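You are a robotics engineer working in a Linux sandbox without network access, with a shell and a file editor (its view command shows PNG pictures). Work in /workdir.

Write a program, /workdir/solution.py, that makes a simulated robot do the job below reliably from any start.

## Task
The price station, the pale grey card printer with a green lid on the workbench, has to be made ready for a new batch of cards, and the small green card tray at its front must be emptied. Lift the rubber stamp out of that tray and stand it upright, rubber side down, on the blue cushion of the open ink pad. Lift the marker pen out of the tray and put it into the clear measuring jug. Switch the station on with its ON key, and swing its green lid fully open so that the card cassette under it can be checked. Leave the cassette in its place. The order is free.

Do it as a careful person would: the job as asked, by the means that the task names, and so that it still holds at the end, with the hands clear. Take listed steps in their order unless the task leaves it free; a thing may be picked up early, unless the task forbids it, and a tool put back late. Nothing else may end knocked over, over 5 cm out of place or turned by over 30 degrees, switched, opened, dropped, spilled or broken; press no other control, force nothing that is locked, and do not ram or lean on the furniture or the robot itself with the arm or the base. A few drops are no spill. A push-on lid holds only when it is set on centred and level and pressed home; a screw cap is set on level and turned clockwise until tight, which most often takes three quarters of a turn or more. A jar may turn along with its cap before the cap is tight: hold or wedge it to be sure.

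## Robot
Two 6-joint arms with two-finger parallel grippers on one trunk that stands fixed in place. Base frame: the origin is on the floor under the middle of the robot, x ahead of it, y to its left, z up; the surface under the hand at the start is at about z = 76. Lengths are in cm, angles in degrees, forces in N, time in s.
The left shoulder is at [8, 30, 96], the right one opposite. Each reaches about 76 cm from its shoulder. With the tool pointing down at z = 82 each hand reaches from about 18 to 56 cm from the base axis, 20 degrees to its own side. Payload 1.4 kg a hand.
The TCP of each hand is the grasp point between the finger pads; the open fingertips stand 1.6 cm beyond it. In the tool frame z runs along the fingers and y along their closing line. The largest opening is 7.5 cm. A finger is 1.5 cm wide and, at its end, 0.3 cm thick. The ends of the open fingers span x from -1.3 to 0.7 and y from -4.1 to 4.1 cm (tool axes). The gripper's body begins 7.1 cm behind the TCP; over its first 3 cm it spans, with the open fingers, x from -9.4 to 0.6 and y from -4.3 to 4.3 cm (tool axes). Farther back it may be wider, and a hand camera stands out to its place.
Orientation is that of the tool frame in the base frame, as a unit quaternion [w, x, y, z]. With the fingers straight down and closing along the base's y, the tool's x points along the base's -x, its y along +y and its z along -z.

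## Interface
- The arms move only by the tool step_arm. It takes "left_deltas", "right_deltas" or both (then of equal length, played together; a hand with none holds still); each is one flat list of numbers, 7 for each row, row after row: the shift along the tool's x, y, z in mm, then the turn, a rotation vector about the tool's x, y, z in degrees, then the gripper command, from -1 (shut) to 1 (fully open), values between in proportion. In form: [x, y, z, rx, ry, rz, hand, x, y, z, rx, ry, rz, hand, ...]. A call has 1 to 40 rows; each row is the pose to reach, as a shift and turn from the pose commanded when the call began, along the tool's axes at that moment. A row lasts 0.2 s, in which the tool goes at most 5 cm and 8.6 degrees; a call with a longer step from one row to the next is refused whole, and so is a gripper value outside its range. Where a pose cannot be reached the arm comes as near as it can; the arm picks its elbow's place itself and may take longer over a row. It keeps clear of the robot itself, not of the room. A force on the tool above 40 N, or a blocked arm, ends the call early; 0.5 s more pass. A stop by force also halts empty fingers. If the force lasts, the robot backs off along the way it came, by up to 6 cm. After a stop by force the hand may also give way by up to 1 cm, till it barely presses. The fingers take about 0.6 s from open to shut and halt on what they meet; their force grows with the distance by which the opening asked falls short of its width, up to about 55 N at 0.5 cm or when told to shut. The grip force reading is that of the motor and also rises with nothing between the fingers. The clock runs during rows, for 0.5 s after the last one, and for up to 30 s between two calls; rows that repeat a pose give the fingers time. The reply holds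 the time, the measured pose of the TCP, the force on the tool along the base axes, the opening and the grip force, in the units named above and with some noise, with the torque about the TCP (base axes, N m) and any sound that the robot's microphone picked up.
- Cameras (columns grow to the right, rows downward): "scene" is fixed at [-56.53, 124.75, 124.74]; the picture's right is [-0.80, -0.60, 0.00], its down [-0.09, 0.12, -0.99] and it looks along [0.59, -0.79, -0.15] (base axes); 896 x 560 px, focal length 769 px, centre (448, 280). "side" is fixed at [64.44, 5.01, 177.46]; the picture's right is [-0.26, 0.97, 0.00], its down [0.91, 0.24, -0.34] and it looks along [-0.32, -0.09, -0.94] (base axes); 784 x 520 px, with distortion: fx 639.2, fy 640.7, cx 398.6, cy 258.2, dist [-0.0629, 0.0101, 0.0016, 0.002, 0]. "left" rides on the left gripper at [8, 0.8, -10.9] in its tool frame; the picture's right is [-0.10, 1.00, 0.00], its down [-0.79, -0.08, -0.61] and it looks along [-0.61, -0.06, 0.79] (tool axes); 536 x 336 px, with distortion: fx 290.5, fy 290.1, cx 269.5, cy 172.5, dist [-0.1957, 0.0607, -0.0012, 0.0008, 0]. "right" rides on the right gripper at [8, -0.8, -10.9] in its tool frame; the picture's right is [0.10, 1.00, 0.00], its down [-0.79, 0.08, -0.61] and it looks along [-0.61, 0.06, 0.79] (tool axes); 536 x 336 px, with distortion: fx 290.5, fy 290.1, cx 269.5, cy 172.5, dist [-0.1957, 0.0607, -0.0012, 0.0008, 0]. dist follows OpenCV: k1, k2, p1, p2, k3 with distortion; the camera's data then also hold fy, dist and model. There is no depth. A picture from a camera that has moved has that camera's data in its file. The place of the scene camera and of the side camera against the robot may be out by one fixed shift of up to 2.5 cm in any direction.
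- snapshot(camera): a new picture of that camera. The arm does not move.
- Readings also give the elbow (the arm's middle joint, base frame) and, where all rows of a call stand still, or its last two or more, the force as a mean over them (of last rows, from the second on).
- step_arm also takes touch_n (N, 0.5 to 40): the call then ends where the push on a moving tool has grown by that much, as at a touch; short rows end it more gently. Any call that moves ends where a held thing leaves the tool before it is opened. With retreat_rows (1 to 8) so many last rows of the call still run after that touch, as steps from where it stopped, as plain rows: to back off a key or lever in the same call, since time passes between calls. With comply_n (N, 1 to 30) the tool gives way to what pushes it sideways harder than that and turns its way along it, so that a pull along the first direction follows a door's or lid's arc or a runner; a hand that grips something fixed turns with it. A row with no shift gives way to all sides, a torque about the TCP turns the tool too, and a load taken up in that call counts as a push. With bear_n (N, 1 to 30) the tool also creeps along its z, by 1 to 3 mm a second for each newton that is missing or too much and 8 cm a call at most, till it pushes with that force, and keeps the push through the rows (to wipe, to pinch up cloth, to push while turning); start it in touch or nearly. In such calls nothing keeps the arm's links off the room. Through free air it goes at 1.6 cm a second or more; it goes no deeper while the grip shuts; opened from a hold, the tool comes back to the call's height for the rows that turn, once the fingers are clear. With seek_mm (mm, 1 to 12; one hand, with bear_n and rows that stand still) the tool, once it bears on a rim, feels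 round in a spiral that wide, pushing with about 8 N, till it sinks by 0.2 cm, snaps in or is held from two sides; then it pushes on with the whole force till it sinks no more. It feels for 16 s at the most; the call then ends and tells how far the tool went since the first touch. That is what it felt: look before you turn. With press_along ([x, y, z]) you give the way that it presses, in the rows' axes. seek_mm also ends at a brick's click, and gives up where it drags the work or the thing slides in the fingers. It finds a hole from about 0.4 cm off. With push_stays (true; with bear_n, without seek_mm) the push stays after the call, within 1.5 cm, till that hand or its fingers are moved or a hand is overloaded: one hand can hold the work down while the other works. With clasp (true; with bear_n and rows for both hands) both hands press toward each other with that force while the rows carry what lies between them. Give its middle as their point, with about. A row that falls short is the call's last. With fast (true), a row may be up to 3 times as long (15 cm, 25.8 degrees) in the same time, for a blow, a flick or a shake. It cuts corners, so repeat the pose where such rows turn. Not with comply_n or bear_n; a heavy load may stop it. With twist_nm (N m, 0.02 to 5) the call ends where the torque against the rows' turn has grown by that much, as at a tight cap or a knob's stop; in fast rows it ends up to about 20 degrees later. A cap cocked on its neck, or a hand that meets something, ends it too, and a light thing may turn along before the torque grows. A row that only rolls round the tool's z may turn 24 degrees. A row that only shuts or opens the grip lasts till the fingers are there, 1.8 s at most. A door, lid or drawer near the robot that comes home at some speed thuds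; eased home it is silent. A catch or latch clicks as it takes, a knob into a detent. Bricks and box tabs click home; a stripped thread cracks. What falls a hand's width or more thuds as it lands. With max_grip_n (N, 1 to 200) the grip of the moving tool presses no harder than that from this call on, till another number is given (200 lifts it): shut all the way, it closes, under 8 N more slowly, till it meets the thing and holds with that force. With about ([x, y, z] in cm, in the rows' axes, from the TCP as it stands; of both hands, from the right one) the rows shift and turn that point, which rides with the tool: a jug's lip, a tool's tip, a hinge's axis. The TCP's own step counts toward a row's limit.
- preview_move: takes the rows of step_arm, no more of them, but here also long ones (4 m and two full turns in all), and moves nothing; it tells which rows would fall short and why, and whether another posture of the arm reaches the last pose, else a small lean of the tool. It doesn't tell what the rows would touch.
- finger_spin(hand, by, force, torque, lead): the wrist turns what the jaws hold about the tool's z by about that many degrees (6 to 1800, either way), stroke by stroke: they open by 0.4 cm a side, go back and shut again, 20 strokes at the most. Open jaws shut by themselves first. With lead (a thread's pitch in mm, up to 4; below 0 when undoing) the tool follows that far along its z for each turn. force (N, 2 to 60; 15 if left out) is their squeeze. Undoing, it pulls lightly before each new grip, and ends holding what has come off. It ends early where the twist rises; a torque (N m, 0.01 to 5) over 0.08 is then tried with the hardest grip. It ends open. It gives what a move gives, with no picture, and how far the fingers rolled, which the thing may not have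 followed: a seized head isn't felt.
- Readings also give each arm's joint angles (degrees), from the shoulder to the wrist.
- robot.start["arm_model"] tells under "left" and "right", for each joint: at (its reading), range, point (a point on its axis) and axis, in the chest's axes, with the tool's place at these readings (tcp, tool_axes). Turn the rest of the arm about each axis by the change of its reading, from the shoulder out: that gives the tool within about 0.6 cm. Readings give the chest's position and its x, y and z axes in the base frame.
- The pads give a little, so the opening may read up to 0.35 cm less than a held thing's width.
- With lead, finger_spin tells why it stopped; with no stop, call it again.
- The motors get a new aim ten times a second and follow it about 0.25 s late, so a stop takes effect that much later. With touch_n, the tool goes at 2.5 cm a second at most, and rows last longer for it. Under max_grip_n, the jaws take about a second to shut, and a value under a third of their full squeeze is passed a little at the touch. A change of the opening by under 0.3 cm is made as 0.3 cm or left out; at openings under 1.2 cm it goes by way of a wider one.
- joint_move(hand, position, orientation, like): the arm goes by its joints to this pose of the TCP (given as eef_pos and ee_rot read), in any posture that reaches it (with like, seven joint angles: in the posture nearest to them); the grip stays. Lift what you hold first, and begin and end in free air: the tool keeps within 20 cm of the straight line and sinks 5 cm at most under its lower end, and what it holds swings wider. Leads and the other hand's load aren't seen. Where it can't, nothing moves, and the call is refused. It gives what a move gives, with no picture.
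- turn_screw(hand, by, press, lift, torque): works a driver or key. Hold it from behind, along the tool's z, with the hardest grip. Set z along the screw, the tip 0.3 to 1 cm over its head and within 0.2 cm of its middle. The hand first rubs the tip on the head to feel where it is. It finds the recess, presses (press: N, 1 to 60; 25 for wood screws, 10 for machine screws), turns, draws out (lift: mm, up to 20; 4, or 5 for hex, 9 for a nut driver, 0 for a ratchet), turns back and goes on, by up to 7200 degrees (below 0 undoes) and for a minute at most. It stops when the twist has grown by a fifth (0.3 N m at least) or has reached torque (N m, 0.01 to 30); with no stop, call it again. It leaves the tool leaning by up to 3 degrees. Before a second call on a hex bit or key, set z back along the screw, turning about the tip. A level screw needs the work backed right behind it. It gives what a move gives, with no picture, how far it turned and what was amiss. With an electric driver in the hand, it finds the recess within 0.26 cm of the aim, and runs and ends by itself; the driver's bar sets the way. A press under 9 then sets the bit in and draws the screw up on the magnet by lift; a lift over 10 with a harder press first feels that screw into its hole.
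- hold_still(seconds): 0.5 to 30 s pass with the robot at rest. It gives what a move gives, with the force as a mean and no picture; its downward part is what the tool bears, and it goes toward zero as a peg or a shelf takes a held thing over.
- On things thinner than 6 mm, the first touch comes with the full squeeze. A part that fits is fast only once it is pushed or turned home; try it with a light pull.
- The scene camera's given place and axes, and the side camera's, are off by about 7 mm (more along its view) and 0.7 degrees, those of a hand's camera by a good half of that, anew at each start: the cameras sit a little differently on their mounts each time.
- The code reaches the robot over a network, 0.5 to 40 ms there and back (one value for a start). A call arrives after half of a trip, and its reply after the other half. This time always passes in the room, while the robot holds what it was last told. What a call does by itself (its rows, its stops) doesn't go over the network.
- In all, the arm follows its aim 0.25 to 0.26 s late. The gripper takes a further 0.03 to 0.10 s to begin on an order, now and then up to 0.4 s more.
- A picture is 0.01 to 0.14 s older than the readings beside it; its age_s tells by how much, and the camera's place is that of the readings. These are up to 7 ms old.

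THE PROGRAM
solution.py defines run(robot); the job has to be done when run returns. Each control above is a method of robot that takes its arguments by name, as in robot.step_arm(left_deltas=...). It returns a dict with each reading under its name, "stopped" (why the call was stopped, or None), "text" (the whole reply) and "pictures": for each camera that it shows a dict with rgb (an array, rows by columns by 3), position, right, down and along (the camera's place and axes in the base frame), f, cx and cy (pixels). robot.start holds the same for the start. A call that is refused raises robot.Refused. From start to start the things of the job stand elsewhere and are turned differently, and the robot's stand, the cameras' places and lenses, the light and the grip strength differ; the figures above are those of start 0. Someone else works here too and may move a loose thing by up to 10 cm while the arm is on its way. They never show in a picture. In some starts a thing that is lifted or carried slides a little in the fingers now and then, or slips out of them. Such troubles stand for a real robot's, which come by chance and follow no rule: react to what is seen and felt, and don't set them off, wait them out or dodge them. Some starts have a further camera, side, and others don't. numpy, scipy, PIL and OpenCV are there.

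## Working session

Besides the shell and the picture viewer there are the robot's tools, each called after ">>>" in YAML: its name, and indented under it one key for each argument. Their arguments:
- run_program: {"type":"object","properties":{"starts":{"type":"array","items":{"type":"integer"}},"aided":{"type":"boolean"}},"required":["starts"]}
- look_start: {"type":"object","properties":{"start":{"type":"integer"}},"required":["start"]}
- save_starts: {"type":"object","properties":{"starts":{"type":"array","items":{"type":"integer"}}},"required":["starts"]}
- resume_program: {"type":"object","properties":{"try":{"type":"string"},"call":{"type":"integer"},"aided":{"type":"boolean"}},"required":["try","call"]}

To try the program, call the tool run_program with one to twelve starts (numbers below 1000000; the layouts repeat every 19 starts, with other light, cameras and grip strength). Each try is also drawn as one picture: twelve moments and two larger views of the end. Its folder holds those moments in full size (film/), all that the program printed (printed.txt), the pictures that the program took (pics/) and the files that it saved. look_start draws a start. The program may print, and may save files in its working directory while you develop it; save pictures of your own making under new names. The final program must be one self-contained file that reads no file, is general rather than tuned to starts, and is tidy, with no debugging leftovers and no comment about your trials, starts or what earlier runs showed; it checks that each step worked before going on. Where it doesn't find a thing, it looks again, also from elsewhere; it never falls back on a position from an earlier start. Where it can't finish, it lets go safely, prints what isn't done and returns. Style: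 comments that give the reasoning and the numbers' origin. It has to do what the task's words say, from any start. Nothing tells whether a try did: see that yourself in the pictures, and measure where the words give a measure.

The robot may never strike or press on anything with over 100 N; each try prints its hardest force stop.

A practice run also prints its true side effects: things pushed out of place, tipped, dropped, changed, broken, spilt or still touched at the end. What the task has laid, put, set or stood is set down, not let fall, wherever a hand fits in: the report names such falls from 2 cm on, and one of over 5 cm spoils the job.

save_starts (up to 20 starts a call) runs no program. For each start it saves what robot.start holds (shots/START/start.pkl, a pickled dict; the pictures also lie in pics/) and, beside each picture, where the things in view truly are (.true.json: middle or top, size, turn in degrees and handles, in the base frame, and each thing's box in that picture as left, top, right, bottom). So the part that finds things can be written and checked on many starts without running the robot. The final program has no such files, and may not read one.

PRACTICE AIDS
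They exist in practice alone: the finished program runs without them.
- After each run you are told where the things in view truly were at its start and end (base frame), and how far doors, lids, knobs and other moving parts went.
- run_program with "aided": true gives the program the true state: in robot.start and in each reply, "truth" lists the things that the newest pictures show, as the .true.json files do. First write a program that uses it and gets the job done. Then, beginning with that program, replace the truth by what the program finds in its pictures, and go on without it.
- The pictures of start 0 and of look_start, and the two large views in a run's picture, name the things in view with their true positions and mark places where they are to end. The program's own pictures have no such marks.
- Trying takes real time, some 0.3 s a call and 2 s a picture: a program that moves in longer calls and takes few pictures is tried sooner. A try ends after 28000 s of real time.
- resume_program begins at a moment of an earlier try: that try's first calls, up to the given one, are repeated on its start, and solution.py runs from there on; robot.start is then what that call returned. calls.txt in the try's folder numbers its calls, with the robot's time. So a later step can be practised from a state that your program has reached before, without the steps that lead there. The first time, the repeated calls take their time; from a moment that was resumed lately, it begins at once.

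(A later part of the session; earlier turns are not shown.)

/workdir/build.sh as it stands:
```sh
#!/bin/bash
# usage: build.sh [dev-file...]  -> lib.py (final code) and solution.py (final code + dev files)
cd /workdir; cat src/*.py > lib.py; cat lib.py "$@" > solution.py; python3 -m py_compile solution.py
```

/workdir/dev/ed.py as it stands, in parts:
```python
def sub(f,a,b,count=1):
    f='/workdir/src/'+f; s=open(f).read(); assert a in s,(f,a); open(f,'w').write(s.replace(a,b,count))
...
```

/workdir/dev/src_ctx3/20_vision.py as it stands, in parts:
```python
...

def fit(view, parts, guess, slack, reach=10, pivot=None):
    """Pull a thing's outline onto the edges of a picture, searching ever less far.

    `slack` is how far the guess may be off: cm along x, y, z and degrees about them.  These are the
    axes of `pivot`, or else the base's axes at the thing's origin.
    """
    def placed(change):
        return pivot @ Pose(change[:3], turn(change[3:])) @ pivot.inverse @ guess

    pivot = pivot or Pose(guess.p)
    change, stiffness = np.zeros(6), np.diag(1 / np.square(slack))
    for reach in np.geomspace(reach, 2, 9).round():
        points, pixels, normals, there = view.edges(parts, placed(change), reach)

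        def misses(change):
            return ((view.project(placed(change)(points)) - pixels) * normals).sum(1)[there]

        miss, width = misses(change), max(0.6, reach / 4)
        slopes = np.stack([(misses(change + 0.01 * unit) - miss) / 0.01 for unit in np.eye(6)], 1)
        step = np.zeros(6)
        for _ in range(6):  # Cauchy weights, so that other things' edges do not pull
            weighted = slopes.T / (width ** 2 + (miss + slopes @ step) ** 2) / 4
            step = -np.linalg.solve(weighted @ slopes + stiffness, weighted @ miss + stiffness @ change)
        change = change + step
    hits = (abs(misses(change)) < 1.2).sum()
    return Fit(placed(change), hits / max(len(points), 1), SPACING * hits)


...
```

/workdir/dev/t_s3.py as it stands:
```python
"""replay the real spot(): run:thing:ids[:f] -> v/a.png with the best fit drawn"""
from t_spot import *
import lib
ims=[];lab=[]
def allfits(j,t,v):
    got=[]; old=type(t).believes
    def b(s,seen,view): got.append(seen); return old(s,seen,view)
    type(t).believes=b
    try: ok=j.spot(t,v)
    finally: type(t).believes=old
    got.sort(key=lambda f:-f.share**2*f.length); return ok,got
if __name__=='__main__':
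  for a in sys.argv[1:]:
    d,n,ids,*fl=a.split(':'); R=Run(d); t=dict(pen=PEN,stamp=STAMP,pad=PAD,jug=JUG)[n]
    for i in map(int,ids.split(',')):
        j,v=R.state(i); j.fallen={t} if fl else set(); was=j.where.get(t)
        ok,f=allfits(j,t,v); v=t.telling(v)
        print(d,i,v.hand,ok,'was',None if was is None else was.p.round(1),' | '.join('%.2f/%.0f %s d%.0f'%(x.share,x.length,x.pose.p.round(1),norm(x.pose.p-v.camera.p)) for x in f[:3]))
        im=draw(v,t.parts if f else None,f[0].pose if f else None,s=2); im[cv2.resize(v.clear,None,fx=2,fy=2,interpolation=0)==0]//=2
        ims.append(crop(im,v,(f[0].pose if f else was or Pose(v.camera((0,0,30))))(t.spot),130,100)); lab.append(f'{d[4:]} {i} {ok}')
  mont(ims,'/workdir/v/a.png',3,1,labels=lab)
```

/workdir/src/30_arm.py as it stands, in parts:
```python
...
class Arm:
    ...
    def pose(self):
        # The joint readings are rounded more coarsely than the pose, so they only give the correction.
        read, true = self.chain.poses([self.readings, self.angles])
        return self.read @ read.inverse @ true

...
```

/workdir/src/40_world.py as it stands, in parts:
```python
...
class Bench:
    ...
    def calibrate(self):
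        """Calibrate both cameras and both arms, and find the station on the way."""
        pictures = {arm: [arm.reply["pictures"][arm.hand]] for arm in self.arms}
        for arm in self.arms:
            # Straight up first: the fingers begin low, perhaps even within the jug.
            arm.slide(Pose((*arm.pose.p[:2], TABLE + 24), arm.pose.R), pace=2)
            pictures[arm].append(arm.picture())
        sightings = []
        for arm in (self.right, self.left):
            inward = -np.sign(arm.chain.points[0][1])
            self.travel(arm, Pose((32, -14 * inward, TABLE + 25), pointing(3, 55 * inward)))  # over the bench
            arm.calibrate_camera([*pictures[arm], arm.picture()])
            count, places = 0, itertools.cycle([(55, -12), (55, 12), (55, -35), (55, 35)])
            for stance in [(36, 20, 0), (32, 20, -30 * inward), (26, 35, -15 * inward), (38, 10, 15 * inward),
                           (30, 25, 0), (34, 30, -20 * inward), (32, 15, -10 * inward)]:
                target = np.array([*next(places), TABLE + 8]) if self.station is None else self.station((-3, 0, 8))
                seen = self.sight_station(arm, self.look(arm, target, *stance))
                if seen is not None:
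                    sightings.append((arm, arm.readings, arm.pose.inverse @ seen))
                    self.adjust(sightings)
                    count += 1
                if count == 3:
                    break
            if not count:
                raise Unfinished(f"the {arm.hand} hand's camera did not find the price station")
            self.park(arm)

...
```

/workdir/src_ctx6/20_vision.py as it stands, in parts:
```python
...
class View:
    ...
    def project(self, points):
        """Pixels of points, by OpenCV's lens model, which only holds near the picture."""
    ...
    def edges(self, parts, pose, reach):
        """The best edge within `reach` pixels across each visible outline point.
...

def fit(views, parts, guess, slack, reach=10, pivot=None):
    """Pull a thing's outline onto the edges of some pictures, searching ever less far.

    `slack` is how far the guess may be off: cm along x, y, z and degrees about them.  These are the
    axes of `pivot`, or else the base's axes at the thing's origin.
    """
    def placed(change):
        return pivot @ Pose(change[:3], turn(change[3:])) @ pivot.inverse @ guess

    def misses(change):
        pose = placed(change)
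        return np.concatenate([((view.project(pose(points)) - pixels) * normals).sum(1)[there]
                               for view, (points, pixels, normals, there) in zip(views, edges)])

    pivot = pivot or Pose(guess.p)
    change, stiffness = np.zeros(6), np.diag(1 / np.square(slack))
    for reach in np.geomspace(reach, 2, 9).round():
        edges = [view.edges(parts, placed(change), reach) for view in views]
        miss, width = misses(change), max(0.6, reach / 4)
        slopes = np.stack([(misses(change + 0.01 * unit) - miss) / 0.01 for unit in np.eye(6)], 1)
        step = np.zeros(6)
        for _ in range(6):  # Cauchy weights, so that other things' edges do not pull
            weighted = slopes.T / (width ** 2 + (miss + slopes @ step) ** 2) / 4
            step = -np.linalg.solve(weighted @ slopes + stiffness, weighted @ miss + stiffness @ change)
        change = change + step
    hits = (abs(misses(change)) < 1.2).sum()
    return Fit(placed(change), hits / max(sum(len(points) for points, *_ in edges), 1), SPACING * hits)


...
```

```bash
cd /workdir; cat src/60_steps*; cat dev/log.py dev/trace.py
```

```text
# --------------------------------------------------------------------------------------------------
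# The job
# --------------------------------------------------------------------------------------------------
class Job(Mover):

    def __init__(self, robot):
        super().__init__(robot)
        self.presses = 0

    def stamp_goals(self):
        """On the cushion's middle and along it; a turn of 10 degrees still leaves 1 cm on either side."""
        finals = [(self.where[PAD] @ Pose(R=rot(Z, flip + yaw)), abs(yaw) / 100)
                  for flip in (0, 180) for yaw in (-10, 0, 10)]
        return [Goal(final.moved(3 * Z), final, cost) for final, cost in finals]

    def pen_goals(self):
        """Either end on the jug's floor, leaning away from the hand so that it sinks against the far wall."""
        # A pen that leans toward the hand has to be let go from a gap over the floor, which costs more.
        leanings = [(20, 0, 0), (12, 0, 0.05), (4, 0, 0.1), (-5, 1, 0.4), (-12, 2, 0.55)]  # slant, gap, cost
        goals = []
        for heading, upper, (slant, gap, cost) in itertools.product(range(-75, 91, 15), (1, -1), leanings):
            jug, sine = Pose.level(*self.where[JUG].p, heading), np.sin(np.radians(slant))
            # The foot is set back so that the hand, 11.5 cm up the pen, is 1.5 cm past the jug's axis.
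            foot = (np.clip(1.5 - 11.5 * sine, -2.4, 2.4), 0, JUG.floor + PEN.radius * abs(sine) + gap)
            over = PEN.standing((0, 0, JUG.height + 2.5), slant - 15, upper)
            goals.append(Goal(jug @ over, jug @ PEN.standing(foot, slant, upper), cost))
        return goals

    # ---------------------------------------------------------------------------------- the station
    @property
    def operator(self):
        """The arm that works the station."""
        return self.nearer_arm(self.station.p)

    def note_station(self, view):
        """Take the station's pose from a close view, which cancels what is left of the arm's errors."""
        parts = FRONT if self.lid_angle else STATION
        seen = fit([view], parts, self.station, (0.7, 0.7, 0.7, 1, 1, 1.5), pivot=self.station @ DECK)
        pose = seen.pose if seen.share > 0.7 else self.sight_station(self.operator, view)
        if pose is None:
            raise Mishap("the price station does not look as it did")
        self.station = Pose(pose(DECK.p) - DECK.p, rot(Z, pose.yaw))

    def easiest(self, ways):
        """The first of some ways (tool poses in the station's frame) with room in the joints and round the hand."""
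        things = [obstacle for thing, pose in self.where.items() for obstacle in thing.obstacles(pose)]

        def ease(way):
            chain, tools = self.operator.chain, [self.station @ tool for tool in way]
            clouds = chain.cloud(tools, hand_points(4.5))
            joints, room = chain.solve(tools)[1].min(), clearance(clouds, things, TABLE).min()
            return min(joints / 30, room / 2, 1) - 0.5 * self.near_handle(clouds).max()
        return max(ways, key=ease)

    def over_key(self):
        """Bring the shut fingers over the ON key; gives their pose on it, in the station's frame."""
        keys = [Pose.pinned(fingertip(tilt), ON_KEY, pointing(tilt, yaw))
                for tilt in (25, 35, 45) for yaw in (10, 25, -10)]
        key, over = self.easiest([(key, key.moved(3 * Z)) for key in keys])
        self.make_way(self.operator)
        self.travel(self.operator, self.station @ over)
        if not self.operator.emptied:
            self.operator.set_opening(0)
        return key

    def switched_on(self):
        """The dark display shows bright cyan letters when the station is on; they cover a quarter of it."""
        self.over_key()
        view = self.view(self.operator)
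        self.note_station(view)
        screen = self.station(SCREEN)
        red, _, blue = view.colours(view.project(screen))[view.shows(screen)].T
        return ((blue > 4 * np.median(blue)) & (blue > 1.5 * red)).mean() > 0.1

    def press_key(self):
        """The key toggles, and a bounce counts twice.  So touch it gently, then press and let go briskly."""
        arm, key = self.operator, self.station @ self.over_key()
        force = min(9 + 3 * (self.presses // 2), 18)  # the arm counts as blocked from about 20 N on
        self.presses += 1
        arm.settle(key.moved(2.5 * Z), within=0.3)
        touching, clear = arm.chain.solve([key, key.moved(3 * Z)])[0]
        pressing = touching + arm.strained(-force * Z) - arm.angles
        arm.follow(arm.sweep([touching], 0.3)[1:] + [pressing, pressing, touching, clear], pace=3)

    def lid_is_open(self):
        """Fit the lid's outline about its hinge; that is good to about 3 degrees."""
        for view in self.views_of(self.station((5, 0, 15)), [(30, 25, 0), (28, 20, -45)]):
            self.note_station(view)
            hinge = self.station @ Pose(HINGE)
            seen = best(fit([view], LID, self.station @ lid(angle), (0.2, 0.2, 0.2, 0.3, 6, 0.3), pivot=hinge)
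                        for angle in range(0, 97, 8))
            if seen.share > 0.55:
                return turn_of(self.station.R.T @ seen.pose.R)[1] > LID_STOP - 5
        return False

    def raise_lid(self):
        """Prise the lid off its catch by opening the fingers under its tab, then push it round to its stop.

        A pull that frees the catch would drag the station along; the fingers' force stays within it.
        """
        def way(R):
            """The shut fingertips before the labels, just over them, and then under the lid as it swings."""
            places = [(-1.5, 0, 15), (0, 0, 13.6), *(lid(angle)(LID_INSIDE) for angle in np.linspace(17, LID_STOP, 10))]
            return [Pose.pinned(TIPS, np.array(place), R) for place in places]

        def advance(x, most):
            """A step toward where the fingertips are so far along the station; gives how far they went."""
            start = station.inverse(arm.pose(TIPS))[0]
            arm.slide(arm.pose.moved(min(x - start, most) * station.R @ X), pace=0.5)
            return station.inverse(arm.pose(TIPS))[0] - start

        arm = self.operator
        before, over_deck, *swing = self.easiest([way(pointing(tilt, yaw, roll))
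                                                  for tilt in (70, 62) for yaw in (0, 10, -10) for roll in (90, -90)])
        self.make_way(arm)
        arm.set_opening(0)
        self.travel(arm, self.station @ before)
        self.note_station(self.view(arm))
        station, self.lid_angle = self.station, LID_STOP
        try:
            arm.settle(station @ over_deck, within=0.25)
            arm.slide(station @ over_deck.moved(-1.8 * Z), pace=0.5)  # aiming under the deck keeps them down on it
            advance(2.4, 3)  # under the tab, and short of the lid's rim
            upward = arm.pose.R[:, 1] * np.sign(arm.pose.R[2, 1])
            for opening in (1.5, 3, 4.5):  # the hand rises by half of that, so the lower finger stays on the deck
                arm.grip = 2 * opening / FULL_OPENING - 1
                arm.follow(arm.chain.solve([arm.pose.moved(0.75 * upward)])[0], max_grip_n=200)
            if arm.opening < 3:
                raise Mishap("the lid's catch did not give")
            arm.slide(arm.pose.moved(0.8 * Z))  # stop bearing down, or the shut fingers would sink behind the rim
            arm.set_opening(0)  # the lid stays at about 28 degrees, held by its hinge's friction
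            arm.settle(station @ swing[0], within=0.3)
            arm.follow(arm.chain.solve([station @ tool for tool in swing[1:]])[0])
            # The soft arm trails by the hinge's drag, so step on until the lid gives no more.
            # A step against the stop adds 1 N, and it takes about 10 N to slide the station.
            for _ in range(8):
                if advance(lid(LID_STOP + 8)(LID_INSIDE)[0], 0.5) < 0.15:
                    break
        finally:
            arm.slide(arm.pose.moved(-9 * station.R @ X))

    # ---------------------------------------------------------------------------------- the whole
    def achieve(self, done, act, tries):
        """Act until a look shows that a step is done."""
        for left in range(tries, -1, -1):
            try:
                self.free_hands()
                if done():
                    return
                if left:
                    act()
            except Mishap as trouble:
                print(f"Looking again: {trouble}.")
        raise Unfinished(f"{tries} tries did not bring it about")

    def work(self):
        """Do the steps, and give those that are not done, each with its reason."""
        def moving(thing, target, goals):
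            """A thing may need two lifts, and each slip costs one or two more."""
            return lambda: self.arrived(thing, target), lambda: self.carry(thing, target, goals), 12

        pen = ("put the pen into the jug", *moving(PEN, JUG, self.pen_goals))
        stamp = ("stand the stamp on the ink pad", *moving(STAMP, PAD, self.stamp_goals))
        key = ("switch the station on", self.switched_on, self.press_key, 10)
        cover = ("open the lid", self.lid_is_open, self.raise_lid, 4)
        self.calibrate()
        self.hints = {PEN: self.station(TRAY), STAMP: self.station(TRAY)}
        for thing in (STAMP, PAD):  # they are in the way of the pen
            with contextlib.suppress(Unfinished):
                self.find(thing)
        undone = {}
        # The key comes before the lid, which hides the display.  The loose things get a second look at the end.
        for name, *step in (pen, stamp, key, cover, pen, stamp):
            try:
                self.achieve(*step)
                undone.pop(name, None)
            except Unfinished as reason:
                undone[name] = reason
        return undone

    def leave(self):
        """Set down what is still held, and draw both hands back."""
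        with contextlib.suppress(Unfinished):
            self.achieve(lambda: True, None, 2)
        for arm in self.arms:
            with contextlib.suppress(Mishap):
                self.park(arm)


def run(robot):
    job = Job(robot)
    try:
        undone = job.work()
    except Exception as reason:  # whatever it is, the hands still have to let go and draw back
        undone = {"do the job": reason}
    job.leave()
    for name, reason in undone.items():
        print(f"Not done: could not {name}, because {reason}.")
    if not undone:
        print("Done: the pen is in the jug, the stamp is on the ink pad, the station is on and its lid is open.")


# ---- development logging (not part of the final program)
import pickle as _pickle, time as _time, traceback as _tb
np.set_printoptions(precision=2, suppress=True, linewidth=170)
LOG = []; CALLS = []
TRUTH = {}
class _Proxy:
    def __init__(s, robot):
        s._r = robot; s.start = robot.start; s.Refused = robot.Refused; s.n = 0; s._truth(robot.start)
    def _truth(s, r):
        for t in r.get('truth') or []: TRUTH[t['name']] = t
    def __getattr__(s, k):
        f = getattr(s._r, k)
        def call(**kw):
            r = f(**kw); s.n += 1; s._truth(r)
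            if k != 'snapshot': CALLS.append((s.n, k, {a: b for a, b in kw.items()}, {a: b for a, b in r.items() if a not in ('pictures', 'truth')}))
            if r.get('stopped'): print('   [call %d %s stopped: %s]' % (s.n, k, r['stopped']))
            for line in r.get('text', '').split('\n'):
                if 'heard' in line and 'click' not in line: print('   [call %d %s]' % (s.n, line))
            return r
        return call
_view = Arm.view
def _logged_view(arm):
    picture = arm.picture(); v = arm.view_of(picture)
    LOG.append(dict(hand=arm.hand, call=arm.robot.n, picture={k: x for k, x in picture.items() if k != 'rgb'},
                    png=cv2.imencode('.png', picture['rgb'])[1], reply={k: x for k, x in arm.reply.items() if k not in ('pictures', 'truth', 'text')},
                    errors=arm.errors.copy(), mount=arm.mount_error.copy(), bench=arm.bench, truth=dict(TRUTH), where={t.name: (p.p, p.R) for t, p in BENCH[0].where.items()},
                    loads={a.hand: (a.load.thing.name, a.load.grip.p, a.load.grip.R) for a in BENCH[0].arms if a.load},
                    station=None if BENCH[0].station is None else (BENCH[0].station.p, BENCH[0].station.R)))
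    v.index = len(LOG) - 1
    return v
Arm.view = _logged_view
BENCH = [None]
_binit = Bench.__init__
def _bench_init(s, robot): _binit(s, robot); BENCH[0] = s
Bench.__init__ = _bench_init
def _logged(body):
    def run(robot):
        t = _time.time(); p = _Proxy(robot)
        try: body(p)
        except Exception: _tb.print_exc(file=__import__('sys').stdout)
        b = BENCH[0]
        _pickle.dump(dict(views=LOG, calls=CALLS, start={k: x for k, x in robot.start.items() if k != 'pictures'}, errors={a.hand: a.errors for a in b.arms},
                          station=None if b.station is None else (b.station.p, b.station.R)), open('log.pkl', 'wb'))
        print('calls', p.n, 'views', len(LOG), 'real s', round(_time.time() - t), 'cpu', round(_time.process_time()))
    return run

# ---- development tracing
def _wrap(cls, name, after):
    f = getattr(cls, name)
    def g(s, *a, **k):
        r = f(s, *a, **k); after(s, r, *a, **k); return r
    setattr(cls, name, g)
def _n(s): return s.left.robot.n
def _f(a): return ' '.join('%.1f' % x for x in a)
VERB = []
def _note(*a): VERB.append(' '.join(map(str, a)))
_wrap(Mover, 'spot', lambda s, r, t, v: _note(_n(s), 'spot', t.name, 'v%d' % getattr(v, 'index', -1), r, r and _f([*s.where[t].p, s.where[t].yaw, lean(s.where[t])])))
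_wrap(Mover, 'plan', lambda s, r, t, g: _note(_n(s), 'plan', t.name, '%.2f' % r.worth, r.arm.hand, _f(r.grip.p), r.stop and _f([*r.stop.final.p, r.stop.final.yaw])))
_wrap(Mover, 'take', lambda s, r, t, arm, g: _note(_n(s), 'took', t.name, arm.opening))
_wrap(Mover, 'check_load', lambda s, r, arm: _note(_n(s), 'load', _f(arm.load.grip.p), _f(turn_of(arm.load.grip.R)), arm.opening))
_wrap(Mover, 'lower', lambda s, r, arm, g: _note(_n(s), 'lowered', _f(g.final.p), g.cost))
_wrap(Mover, 'arrived', lambda s, r, t, g: _note(_n(s), 'arrived', t.name, r, _f((s.where[g].inverse @ s.where[t]).p)))
_wrap(Job, 'note_station', lambda s, r, v: _note(_n(s), 'station v%d' % v.index, _f([*s.station.p, s.station.yaw])))
_wrap(Job, 'switched_on', lambda s, r: _note(_n(s), 'on', r, s.presses))
_wrap(Job, 'lid_is_open', lambda s, r: _note(_n(s), 'lid', r))
_wrap(Job, 'raise_lid', lambda s, r: _note(_n(s), 'raised'))
_wrap(Bench, 'calibrate', lambda s, r: _note(_n(s), 'calibrated', _f([*s.station.p, s.station.yaw]), _f(s.left.errors), '|', _f(s.right.errors)))
_print = print
def print(*a, **k): _note(*a); _print(*a, **k)
_run = run
def _body(robot):
    try: _run(robot)
    finally: open('trace.txt', 'w').write('\n'.join(VERB) + '\n'); _print('presses', BENCH[0].presses)
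run = _logged(_body)
```

```bash
cd /workdir; cp -r src src_ctx7; cd dev; cat ed.py; python3 - <<'E'
from ed import sub
import re,glob
sub('20_vision.py','''def fit(views, parts, guess, slack, reach=10, pivot=None):
    """Pull a thing's outline onto the edges of some pictures, searching ever less far.
''','''def fit(view, parts, guess, slack, reach=10, pivot=None):
    """Pull a thing's outline onto the edges in a view, searching ever less far.
''')
sub('20_vision.py','''        pose = placed(change)
        return np.concatenate([((view.project(pose(points)) - pixels) * normals).sum(1)[there]
                               for view, (points, pixels, normals, there) in zip(views, edges)])
''','''        return ((view.project(placed(change)(points)) - pixels) * normals).sum(1)[there]
''')
sub('20_vision.py','''        edges = [view.edges(parts, placed(change), reach) for view in views]
''','''        points, pixels, normals, there = view.edges(parts, placed(change), reach)
''')
sub('20_vision.py','''hits / max(sum(len(points) for points, *_ in edges), 1)''','''hits / max(len(points), 1)''')
for f in glob.glob('/workdir/src/*.py'):
    s=open(f).read(); t=s.replace('fit([view], ','fit(view, ')
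    if s!=t: open(f,'w').write(t)
sub('40_world.py','''            count, places = 0, itertools.cycle([(55, -12), (55, 12), (55, -35), (55, 35)])
''','''            # Until the station is found, the views go along the bench half a picture apart, from the middle outward.
            count, places = 0, itertools.cycle([(55, y) for y in (-12, 12, -36, 36)])
''')
E
cd /workdir; grep -n "fit(\[" -r src dev/*.py | head -30
```

```text
def sub(f,a,b,count=1):
    f='/workdir/src/'+f; s=open(f).read(); assert a in s,(f,a); open(f,'w').write(s.replace(a,b,count))
def between(f,a,z,new):
    """replace from the start of a up to (not including) z"""
    f='/workdir/src/'+f; s=open(f).read(); i=s.index(a); j=s.index(z,i); open(f,'w').write(s[:i]+new+s[j:])
dev/a.py:12:D=[(v,b.station) for b,V in R.values() for v in V[:6] if fit([v],STATION,b.station,(1,1,1,1,1,1)).match>.7]
dev/t_cal.py:22:        x=fit([v],FRONT,j.station,(2,2,2,5,5,8))
dev/t_cal3.py:14:        v=R.V[s[1]]; p=v.tool@s[4]; f=fit([v],STATION,p,(.01,)*6,2); print(d,s[1],s[3].round(),'%.2f %.0f'%(f.share,f.length),'d',norm(p.p-v.camera.p).round())
dev/t_cal4.py:6:            v=R.V[s[1]]; p=v.tool@s[4]; f=fit([v],STATION,p,(.01,)*6,2); c=(p@DECK).inverse(v.camera.p)
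dev/t_lid.py:6:        F=[fit([v],LID,j.station@lid(an),(0.2,0.2,0.2,0.3,6,0.3),pivot=hinge) for an in range(0,97,8)]
dev/t_lid2.py:7:    seen=best(fit([v],LID,S2@lid(an),(.2,.2,.2,.3,6,.3),pivot=hinge) for an in range(0,97,8))
dev/t_lid3.py:17:        s=best(fit([v],P,st@lid(an),(0.2,0.2,0.2,0.3,6,0.3),pivot=st@Pose(HINGE)) for an in range(64,97,8)); out.append(turn_of(st.R.T@s.pose.R)[1]); sh.append(s.share)
dev/t_lid4.py:17:        s=best(fit([v],P,st@lid(an),(0.2,0.2,0.2,0.3,6,0.3),pivot=st@Pose(HINGE)) for an in range(64,97,8)); out.append(turn_of(st.R.T@s.pose.R)[1]); sh.append(s.share)
dev/t_lid5.py:11:    s=fit([v],FRONT,j.station,(0.7,0.7,0.7,1,1,1.5),pivot=j.station@DECK); j.note_station(v); S.append((j.station,s.pose,v))
dev/t_lid5.py:26:        F=[best(fit([s[2]],parts(p),s[mode]@lid(an),slack,pivot=s[mode]@Pose(HINGE)) for an in range(72,97,8)) for s in S]
dev/t_over.py:11:        f=fit([v],PAD.parts,P,(1,1,.2,.5,.5,2),24); sh=P.inverse(f.pose.p)
dev/t_push.py:9:    seen=best(fit([v],LID,S2@lid(an),(.2,.2,.2,.3,6,.3),pivot=hinge) for an in range(0,97,8))
dev/t_s2.py:8:        if t in j.where: f.append(fit([v],t.parts,j.where[t],t.slack))
```

```bash
cd /workdir; sed -i -E 's/fit\(\[(v|s\[2\])\],/fit(\1,/g' dev/*.py; ./build.sh dev/log.py dev/trace.py && awk 'length>120' lib.py | wc -l; python3 -m pyflakes lib.py 2>&1 | head; cd dev; timeout 200 python3 t_s3.py 027_start20:PEN:8,9,10 2>&1 | tail -5
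```

```text
0
python3.13: No module named pyflakes
Traceback (most recent call last):
  File "/workdir/dev/t_s3.py", line 14, in <module>
    d,n,ids,*fl=a.split(':'); R=Run(d); t=dict(pen=PEN,stamp=STAMP,pad=PAD,jug=JUG)[n]
                                          ~~~~~~~~~~~~~~~~~~~~~~~~~~~~~~~~~~~~~~~~~^^^
KeyError: 'PEN'
```

```bash
cd /workdir/dev; grep -n "spot" ../runs/027_start20/trace.txt | head -8; timeout 200 python3 t_s3.py 027_start20:pen:10,11,12 2>&1 | tail -5
```

```text
2:35 spot rubber stamp v6 True 49.6 -9.0 78.3 2.2 1.3
3:39 spot ink pad v7 True 31.9 13.5 77.8 73.0 0.1
4:43 spot marker pen v8 True 46.2 -3.4 79.5 1.6 0.2
5:43 spot measuring jug v8 False False
6:47 spot measuring jug v9 True 53.2 33.0 76.0 -0.0 0.1
9:63 spot marker pen v13 True 46.3 -3.5 79.7 1.4 0.3
13:72 spot marker pen v14 True 38.6 -1.0 76.9 57.2 0.2
14:72 spot measuring jug v14 False False
027_start20 10 left True was [46.2 -3.4 79.5] 0.92/28 [46.1 -3.2 79.1] d50 | 0.86/28 [46.1 -3.2 79.1] d50 | 0.86/28 [46.1 -3.3 79.1] d50
027_start20 11 right True was [46.2 -3.4 79.5] 0.95/32 [45.8 -3.7 78.8] d41 | 0.89/32 [45.8 -3.7 78.8] d41 | 0.88/32 [45.7 -3.7 78.9] d41
027_start20 12 left False was [46.2 -3.4 79.5] 0.93/20 [46.  -3.4 79.3] d53 | 0.87/20 [46.2 -3.6 79.1] d53 | 0.86/20 [46.3 -3.7 79.1] d53
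```

>>> run_program:
  starts: [27,28,29,30,31,32]

```text
start 27: the program ran to its end; ended at 385 s after 197 calls; force stops 0; side effects: none; picture: runs/028_start27/film.png
truly, at the start (base frame, cm): rubber stamp middle [54.0, -14.5, 82.3], turned 0.0 degrees; pad top [32.3, 19.6, 77.4], turned -136.0 degrees; marker pen middle [51.0, -8.8, 79.3], turned 0.0 degrees; measuring jug middle [64.0, 23.5, 83.2], turned 87.0 degrees; price station power key middle [60.2, -6.0, 88.6], slid to -0.0 (shut 0.0, open 0.2); price station lid middle [67.0, -12.0, 89.7], turned to -0.0 degrees (shut 0.0, open 92.0); ink pad middle [34.8, 17.0, 76.8], turned -136.0 degrees; price station print key middle [60.2, -18.0, 88.6], slid to -0.0 (shut 0.0, open 0.2); sponge middle [57.0, 43.0, 77.6]; returns card middle [60.0, 55.0, 76.0], turned -5.0 degrees; price station middle [64.3, -11.9, 85.2], turned -90.0 degrees; kitchen scale tare button middle [55.4, 65.5, 77.9], slid to -0.0 (shut 0.0, open 0.2); price station plug middle [82.8, -27.5, 84.8], turned -90.0 degrees; price station cord middle [80.7, -23.1, 77.5]
truly, at the end (base frame, cm): rubber stamp middle [32.4, 19.5, 81.3], turned 44.0 degrees; pad top [32.3, 19.6, 77.4], turned -136.0 degrees; marker pen middle [64.2, 22.0, 81.9], turned -16.0 degrees; measuring jug middle [64.0, 23.4, 83.2], turned 87.0 degrees; price station power key middle [60.3, -6.0, 88.6], slid to -0.0 (shut 0.0, open 0.2); price station lid middle [72.1, -12.0, 94.5], turned to 92.0 degrees (shut 0.0, open 92.0); kitchen scale tare button middle [55.4, 65.5, 77.9], slid to -0.0 (shut 0.0, open 0.2); sponge middle [57.0, 43.0, 77.6]
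truly, parts that move: price station power key slides from 0 (shut) to 2 (open) mm: -0 at the start, -0 to -0 on the way, -0 at the end; price station lid turns from 0 (shut) to 92 (open) degrees: -0 at the start, -0 to 92 on the way, 92 at the end; price station print key slides from 0 (shut) to 2 (open) mm: -0 at the start, -0 to -0 on the way, -0 at the end; kitchen scale tare button slides from 0 (shut) to 2 (open) mm: -0 at the start, -0 to -0 on the way, -0 at the end; right workbench drawer slides from 0 (shut) to 475 (open) mm: 0 at the start, 0 to 0 on the way, 0 at the end; middle workbench drawer slides from 0 (shut) to 475 (open) mm: 0 at the start, 0 to 0 on the way, 0 at the end
Done: the pen is in the jug, the stamp is on the ink pad, the station is on and its lid is open.
presses 1
calls 197 views 34 real s 414 cpu 30

start 28: the program ran to its end; ended at 432 s after 221 calls; force stops 0; side effects: none; picture: runs/028_start28/film.png
truly, at the start (base frame, cm): rubber stamp middle [49.0, -19.5, 82.3], turned 0.0 degrees; pad top [29.9, 25.0, 77.4], turned -180.0 degrees; marker pen middle [46.0, -13.8, 79.3], turned 0.0 degrees; measuring jug middle [52.8, 11.6, 83.2], turned -2.0 degrees; price station power key middle [55.2, -11.0, 88.6], slid to -0.0 (shut 0.0, open 0.2); price station lid middle [62.0, -17.0, 89.7], turned to -0.0 degrees (shut 0.0, open 92.0); ink pad middle [29.9, 21.4, 76.8], turned -180.0 degrees; price station print key middle [55.2, -23.0, 88.6], slid to -0.0 (shut 0.0, open 0.2); sponge middle [52.0, 38.0, 77.6]; returns card middle [55.0, 50.0, 76.0], turned -5.0 degrees; price station middle [59.3, -16.9, 85.2], turned -90.0 degrees; kitchen scale tare button middle [50.4, 60.5, 77.9], slid to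 -0.0 (shut 0.0, open 0.2); price station plug middle [77.8, -32.5, 84.8], turned -90.0 degrees; price station cord middle [75.7, -28.1, 77.5]; kitchen scale middle [59.0, 66.0, 76.9], turned -90.0 degrees
truly, at the end (base frame, cm): rubber stamp middle [29.6, 25.3, 81.3], turned 8.0 degrees; pad top [29.9, 25.0, 77.4], turned -180.0 degrees; marker pen middle [53.0, 4.5, 81.9], turned 116.0 degrees; measuring jug middle [54.1, 4.5, 83.2], turned -2.0 degrees; price station power key middle [55.2, -11.0, 88.6], slid to -0.0 (shut 0.0, open 0.2); price station lid middle [67.0, -17.0, 94.5], turned to 92.0 degrees (shut 0.0, open 92.0); kitchen scale tare button middle [50.4, 60.5, 77.9], slid to -0.0 (shut 0.0, open 0.2); ink pad middle [29.9, 21.4, 76.8], turned -180.0 degrees; sponge middle [52.0, 38.0, 77.6]; returns card middle [55.0, 50.0, 76.0], turned -5.0 degrees
truly, parts that move: price station power key slides from 0 (shut) to 2 (open) mm: -0 at the start, -0 to -0 on the way, -0 at the end; price station lid turns from 0 (shut) to 92 (open) degrees: -0 at the start, -0 to 92 on the way, 92 at the end; price station print key slides from 0 (shut) to 2 (open) mm: -0 at the start, -0 to -0 on the way, -0 at the end; kitchen scale tare button slides from 0 (shut) to 2 (open) mm: -0 at the start, -0 to -0 on the way, -0 at the end; right workbench drawer slides from 0 (shut) to 475 (open) mm: 0 at the start, 0 to 0 on the way, 0 at the end
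Done: the pen is in the jug, the stamp is on the ink pad, the station is on and its lid is open.
presses 1
calls 221 views 39 real s 471 cpu 34

start 29: the program ran to its end; ended at 373 s after 199 calls; force stops 0; side effects: none; picture: runs/028_start29/film.png
truly, at the start (base frame, cm): rubber stamp middle [49.0, -19.5, 82.3], turned 0.0 degrees; pad top [37.4, 19.5, 77.4], turned 98.0 degrees; marker pen middle [46.0, -13.8, 79.3], turned 0.0 degrees; measuring jug middle [53.8, 19.0, 83.2], turned -67.0 degrees; price station power key middle [55.2, -11.0, 88.6], slid to -0.0 (shut 0.0, open 0.2); price station lid middle [62.0, -17.0, 89.7], turned to -0.0 degrees (shut 0.0, open 92.0); ink pad middle [33.8, 19.0, 76.8], turned 98.0 degrees; price station print key middle [55.2, -23.0, 88.6], slid to -0.0 (shut 0.0, open 0.2); sponge middle [52.0, 38.0, 77.6]; price station middle [59.3, -16.9, 85.2], turned -90.0 degrees; returns card middle [55.0, 50.0, 76.0], turned -5.0 degrees; kitchen scale tare button middle [50.4, 60.5, 77.9], slid to -0.0 (shut 0.0, open 0.2); price station plug middle [77.8, -32.5, 84.8], turned -90.0 degrees; price station cord middle [75.7, -28.1, 77.5]; kitchen scale middle [59.0, 66.0, 76.9], turned -90.0 degrees
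truly, at the end (base frame, cm): rubber stamp middle [36.8, 19.0, 81.3], turned 97.0 degrees; pad top [37.4, 19.5, 77.4], turned 98.0 degrees; marker pen middle [53.0, 19.8, 81.9], turned -61.0 degrees; measuring jug middle [53.8, 19.0, 83.2], turned -67.0 degrees; price station power key middle [55.2, -11.0, 88.6], slid to -0.0 (shut 0.0, open 0.2); price station lid middle [67.0, -17.0, 94.5], turned to 92.0 degrees (shut 0.0, open 92.0); kitchen scale tare button middle [50.4, 60.5, 77.9], slid to -0.0 (shut 0.0, open 0.2); sponge middle [52.0, 38.0, 77.6]; returns card middle [55.0, 50.0, 76.0], turned -5.0 degrees; ink pad middle [33.8, 19.0, 76.8], turned 98.0 degrees
truly, parts that move: price station power key slides from 0 (shut) to 2 (open) mm: -0 at the start, -0 to -0 on the way, -0 at the end; price station lid turns from 0 (shut) to 92 (open) degrees: -0 at the start, -0 to 92 on the way, 92 at the end; price station print key slides from 0 (shut) to 2 (open) mm: -0 at the start, -0 to -0 on the way, -0 at the end; kitchen scale tare button slides from 0 (shut) to 2 (open) mm: -0 at the start, -0 to -0 on the way, -0 at the end
Done: the pen is in the jug, the stamp is on the ink pad, the station is on and its lid is open.
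presses 1
calls 199 views 34 real s 409 cpu 31

start 30: the program ran to its end; ended at 394 s after 198 calls; force stops 0; side effects: none; picture: runs/028_start30/film.png
truly, at the start (base frame, cm): rubber stamp middle [44.0, -19.5, 82.3], turned 0.0 degrees; pad top [29.2, 5.5, 77.4], turned 150.0 degrees; marker pen middle [41.0, -13.8, 79.3], turned 0.0 degrees; measuring jug middle [51.5, 5.2, 83.2], turned -112.0 degrees; price station power key middle [50.2, -11.0, 88.6], slid to -0.0 (shut 0.0, open 0.2); price station lid middle [57.0, -17.0, 89.7], turned to -0.0 degrees (shut 0.0, open 92.0); price station print key middle [50.2, -23.0, 88.6], slid to -0.0 (shut 0.0, open 0.2); sponge middle [47.0, 38.0, 77.6]; price station middle [54.3, -16.9, 85.2], turned -90.0 degrees; returns card middle [50.0, 50.0, 76.0], turned -5.0 degrees; ink pad middle [27.4, 2.4, 76.8], turned 150.0 degrees; price station plug middle [72.8, -32.5, 84.8], turned -90.0 degrees; price station cord middle [70.7, -28.1, 77.5]; kitchen scale middle [54.0, 66.0, 76.9], turned -90.0 degrees; cleaning cloth middle [73.9, 10.6, 76.1], its own corners [[61.4, 23.7, 76.1], [60.5, 0.0, 76.3], [84.8, -1.4, 76.1], [85.7, 22.3, 76.2]], 100% lying open
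truly, at the end (base frame, cm): rubber stamp middle [29.1, 5.3, 81.3], turned 148.0 degrees; pad top [29.2, 5.5, 77.4], turned 150.0 degrees; marker pen middle [53.0, 5.5, 82.6], turned 115.0 degrees; measuring jug middle [51.5, 5.2, 83.2], turned -112.0 degrees; price station power key middle [50.2, -11.0, 88.6], slid to -0.0 (shut 0.0, open 0.2); price station lid middle [62.0, -17.0, 94.5], turned to 92.0 degrees (shut 0.0, open 92.0); sponge middle [47.0, 38.0, 77.6]; returns card middle [50.0, 50.0, 76.0], turned -5.0 degrees; kitchen scale middle [54.0, 66.0, 76.9], turned -90.0 degrees
truly, parts that move: price station power key slides from 0 (shut) to 2 (open) mm: -0 at the start, -0 to -0 on the way, -0 at the end; price station lid turns from 0 (shut) to 92 (open) degrees: -0 at the start, -0 to 92 on the way, 92 at the end; price station print key slides from 0 (shut) to 2 (open) mm: -0 at the start, -0 to -0 on the way, -0 at the end; kitchen scale tare button slides from 0 (shut) to 2 (open) mm: -0 at the start, -0 to -0 on the way, -0 at the end
Done: the pen is in the jug, the stamp is on the ink pad, the station is on and its lid is open.
presses 1
calls 198 views 36 real s 420 cpu 34

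start 31: the program ran to its end; ended at 383 s after 201 calls; force stops 0; side effects: none; picture: runs/028_start31/film.png
truly, at the start (base frame, cm): rubber stamp middle [49.0, -14.5, 82.3], turned 0.0 degrees; pad top [30.3, -1.4, 77.4], turned 142.0 degrees; marker pen middle [46.0, -8.8, 79.3], turned 0.0 degrees; measuring jug middle [54.2, 12.9, 83.2], turned -82.0 degrees; price station power key middle [55.2, -6.0, 88.6], slid to -0.0 (shut 0.0, open 0.2); price station lid middle [62.0, -12.0, 89.7], turned to -0.0 degrees (shut 0.0, open 92.0); price station print key middle [55.2, -18.0, 88.6], slid to -0.0 (shut 0.0, open 0.2); sponge middle [52.0, 43.0, 77.6]; price station middle [59.3, -11.9, 85.2], turned -90.0 degrees; ink pad middle [28.1, -4.3, 76.8], turned 142.0 degrees; returns card middle [55.0, 55.0, 76.0], turned -5.0 degrees; price station plug middle [77.8, -27.5, 84.8], turned -90.0 degrees; price station cord middle [75.7, -23.1, 77.5]; kitchen scale tare button middle [50.4, 65.5, 77.9], slid to -0.0 (shut 0.0, open 0.2); cleaning cloth middle [78.9, 15.6, 76.1], its own corners [[66.4, 28.7, 76.1], [65.5, 5.0, 76.3], [89.8, 3.6, 76.1], [90.7, 27.3, 76.2]], 100% lying open
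truly, at the end (base frame, cm): rubber stamp middle [30.6, -1.4, 81.3], turned 141.0 degrees; pad top [30.3, -1.4, 77.4], turned 142.0 degrees; marker pen middle [45.5, 12.4, 81.9], turned -119.0 degrees; measuring jug middle [45.6, 10.7, 83.2], turned -84.0 degrees; price station power key middle [55.2, -6.0, 88.6], slid to -0.0 (shut 0.0, open 0.2); price station lid middle [67.0, -12.0, 94.5], turned to 92.0 degrees (shut 0.0, open 92.0); kitchen scale tare button middle [50.4, 65.5, 77.9], slid to -0.0 (shut 0.0, open 0.2); sponge middle [52.0, 43.0, 77.6]; returns card middle [55.0, 55.0, 76.0], turned -5.0 degrees
truly, parts that move: price station power key slides from 0 (shut) to 2 (open) mm: -0 at the start, -0 to -0 on the way, -0 at the end; price station lid turns from 0 (shut) to 92 (open) degrees: -0 at the start, -0 to 92 on the way, 92 at the end; price station print key slides from 0 (shut) to 2 (open) mm: -0 at the start, -0 to -0 on the way, -0 at the end; kitchen scale tare button slides from 0 (shut) to 2 (open) mm: -0 at the start, -0 to -0 on the way, -0 at the end
Done: the pen is in the jug, the stamp is on the ink pad, the station is on and its lid is open.
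presses 1
calls 201 views 35 real s 422 cpu 34

start 32: the program ran to its end; ended at 439 s after 231 calls; force stops 0; side effects: none; picture: runs/028_start32/film.png
truly, at the start (base frame, cm): rubber stamp middle [54.0, -19.5, 82.3], turned 0.0 degrees; pad top [38.3, 39.7, 77.4], turned -171.0 degrees; marker pen middle [51.0, -13.8, 79.3], turned 0.0 degrees; measuring jug middle [53.0, 16.0, 83.2], turned 151.0 degrees; price station power key middle [60.2, -11.0, 88.6], slid to -0.0 (shut 0.0, open 0.2); price station lid middle [67.0, -17.0, 89.7], turned to -0.0 degrees (shut 0.0, open 92.0); ink pad middle [38.8, 36.1, 76.8], turned -171.0 degrees; price station print key middle [60.2, -23.0, 88.6], slid to -0.0 (shut 0.0, open 0.2); sponge middle [57.0, 38.0, 77.6]; returns card middle [60.0, 50.0, 76.0], turned -5.0 degrees; price station middle [64.3, -16.9, 85.2], turned -90.0 degrees; kitchen scale tare button middle [55.4, 60.5, 77.9], slid to -0.0 (shut 0.0, open 0.2); price station plug middle [82.8, -32.5, 84.8], turned -90.0 degrees; price station cord middle [80.7, -28.1, 77.5]; kitchen scale middle [64.0, 66.0, 76.9], turned -90.0 degrees
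truly, at the end (base frame, cm): rubber stamp middle [38.2, 39.5, 81.3], turned 9.0 degrees; pad top [38.3, 39.7, 77.4], turned -171.0 degrees; marker pen middle [55.1, 15.3, 81.9], turned 122.0 degrees; measuring jug middle [53.0, 16.0, 83.2], turned 151.0 degrees; price station power key middle [60.2, -11.0, 88.6], slid to -0.0 (shut 0.0, open 0.2); price station lid middle [72.0, -17.0, 94.5], turned to 92.0 degrees (shut 0.0, open 92.0); ink pad middle [38.8, 36.1, 76.8], turned -171.0 degrees
truly, parts that move: price station power key slides from 0 (shut) to 2 (open) mm: -0 at the start, -0 to -0 on the way, -0 at the end; price station lid turns from 0 (shut) to 92 (open) degrees: -0 at the start, -0 to 92 on the way, 92 at the end; price station print key slides from 0 (shut) to 2 (open) mm: -0 at the start, -0 to -0 on the way, -0 at the end; kitchen scale tare button slides from 0 (shut) to 2 (open) mm: -0 at the start, -0 to -0 on the way, -0 at the end; middle workbench drawer slides from 0 (shut) to 475 (open) mm: 0 at the start, 0 to 0 on the way, 0 at the end; right workbench drawer slides from 0 (shut) to 475 (open) mm: 0 at the start, 0 to 0 on the way, 0 at the end
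Done: the pen is in the jug, the stamp is on the ink pad, the station is on and its lid is open.
presses 1
calls 231 views 41 real s 474 cpu 40
```

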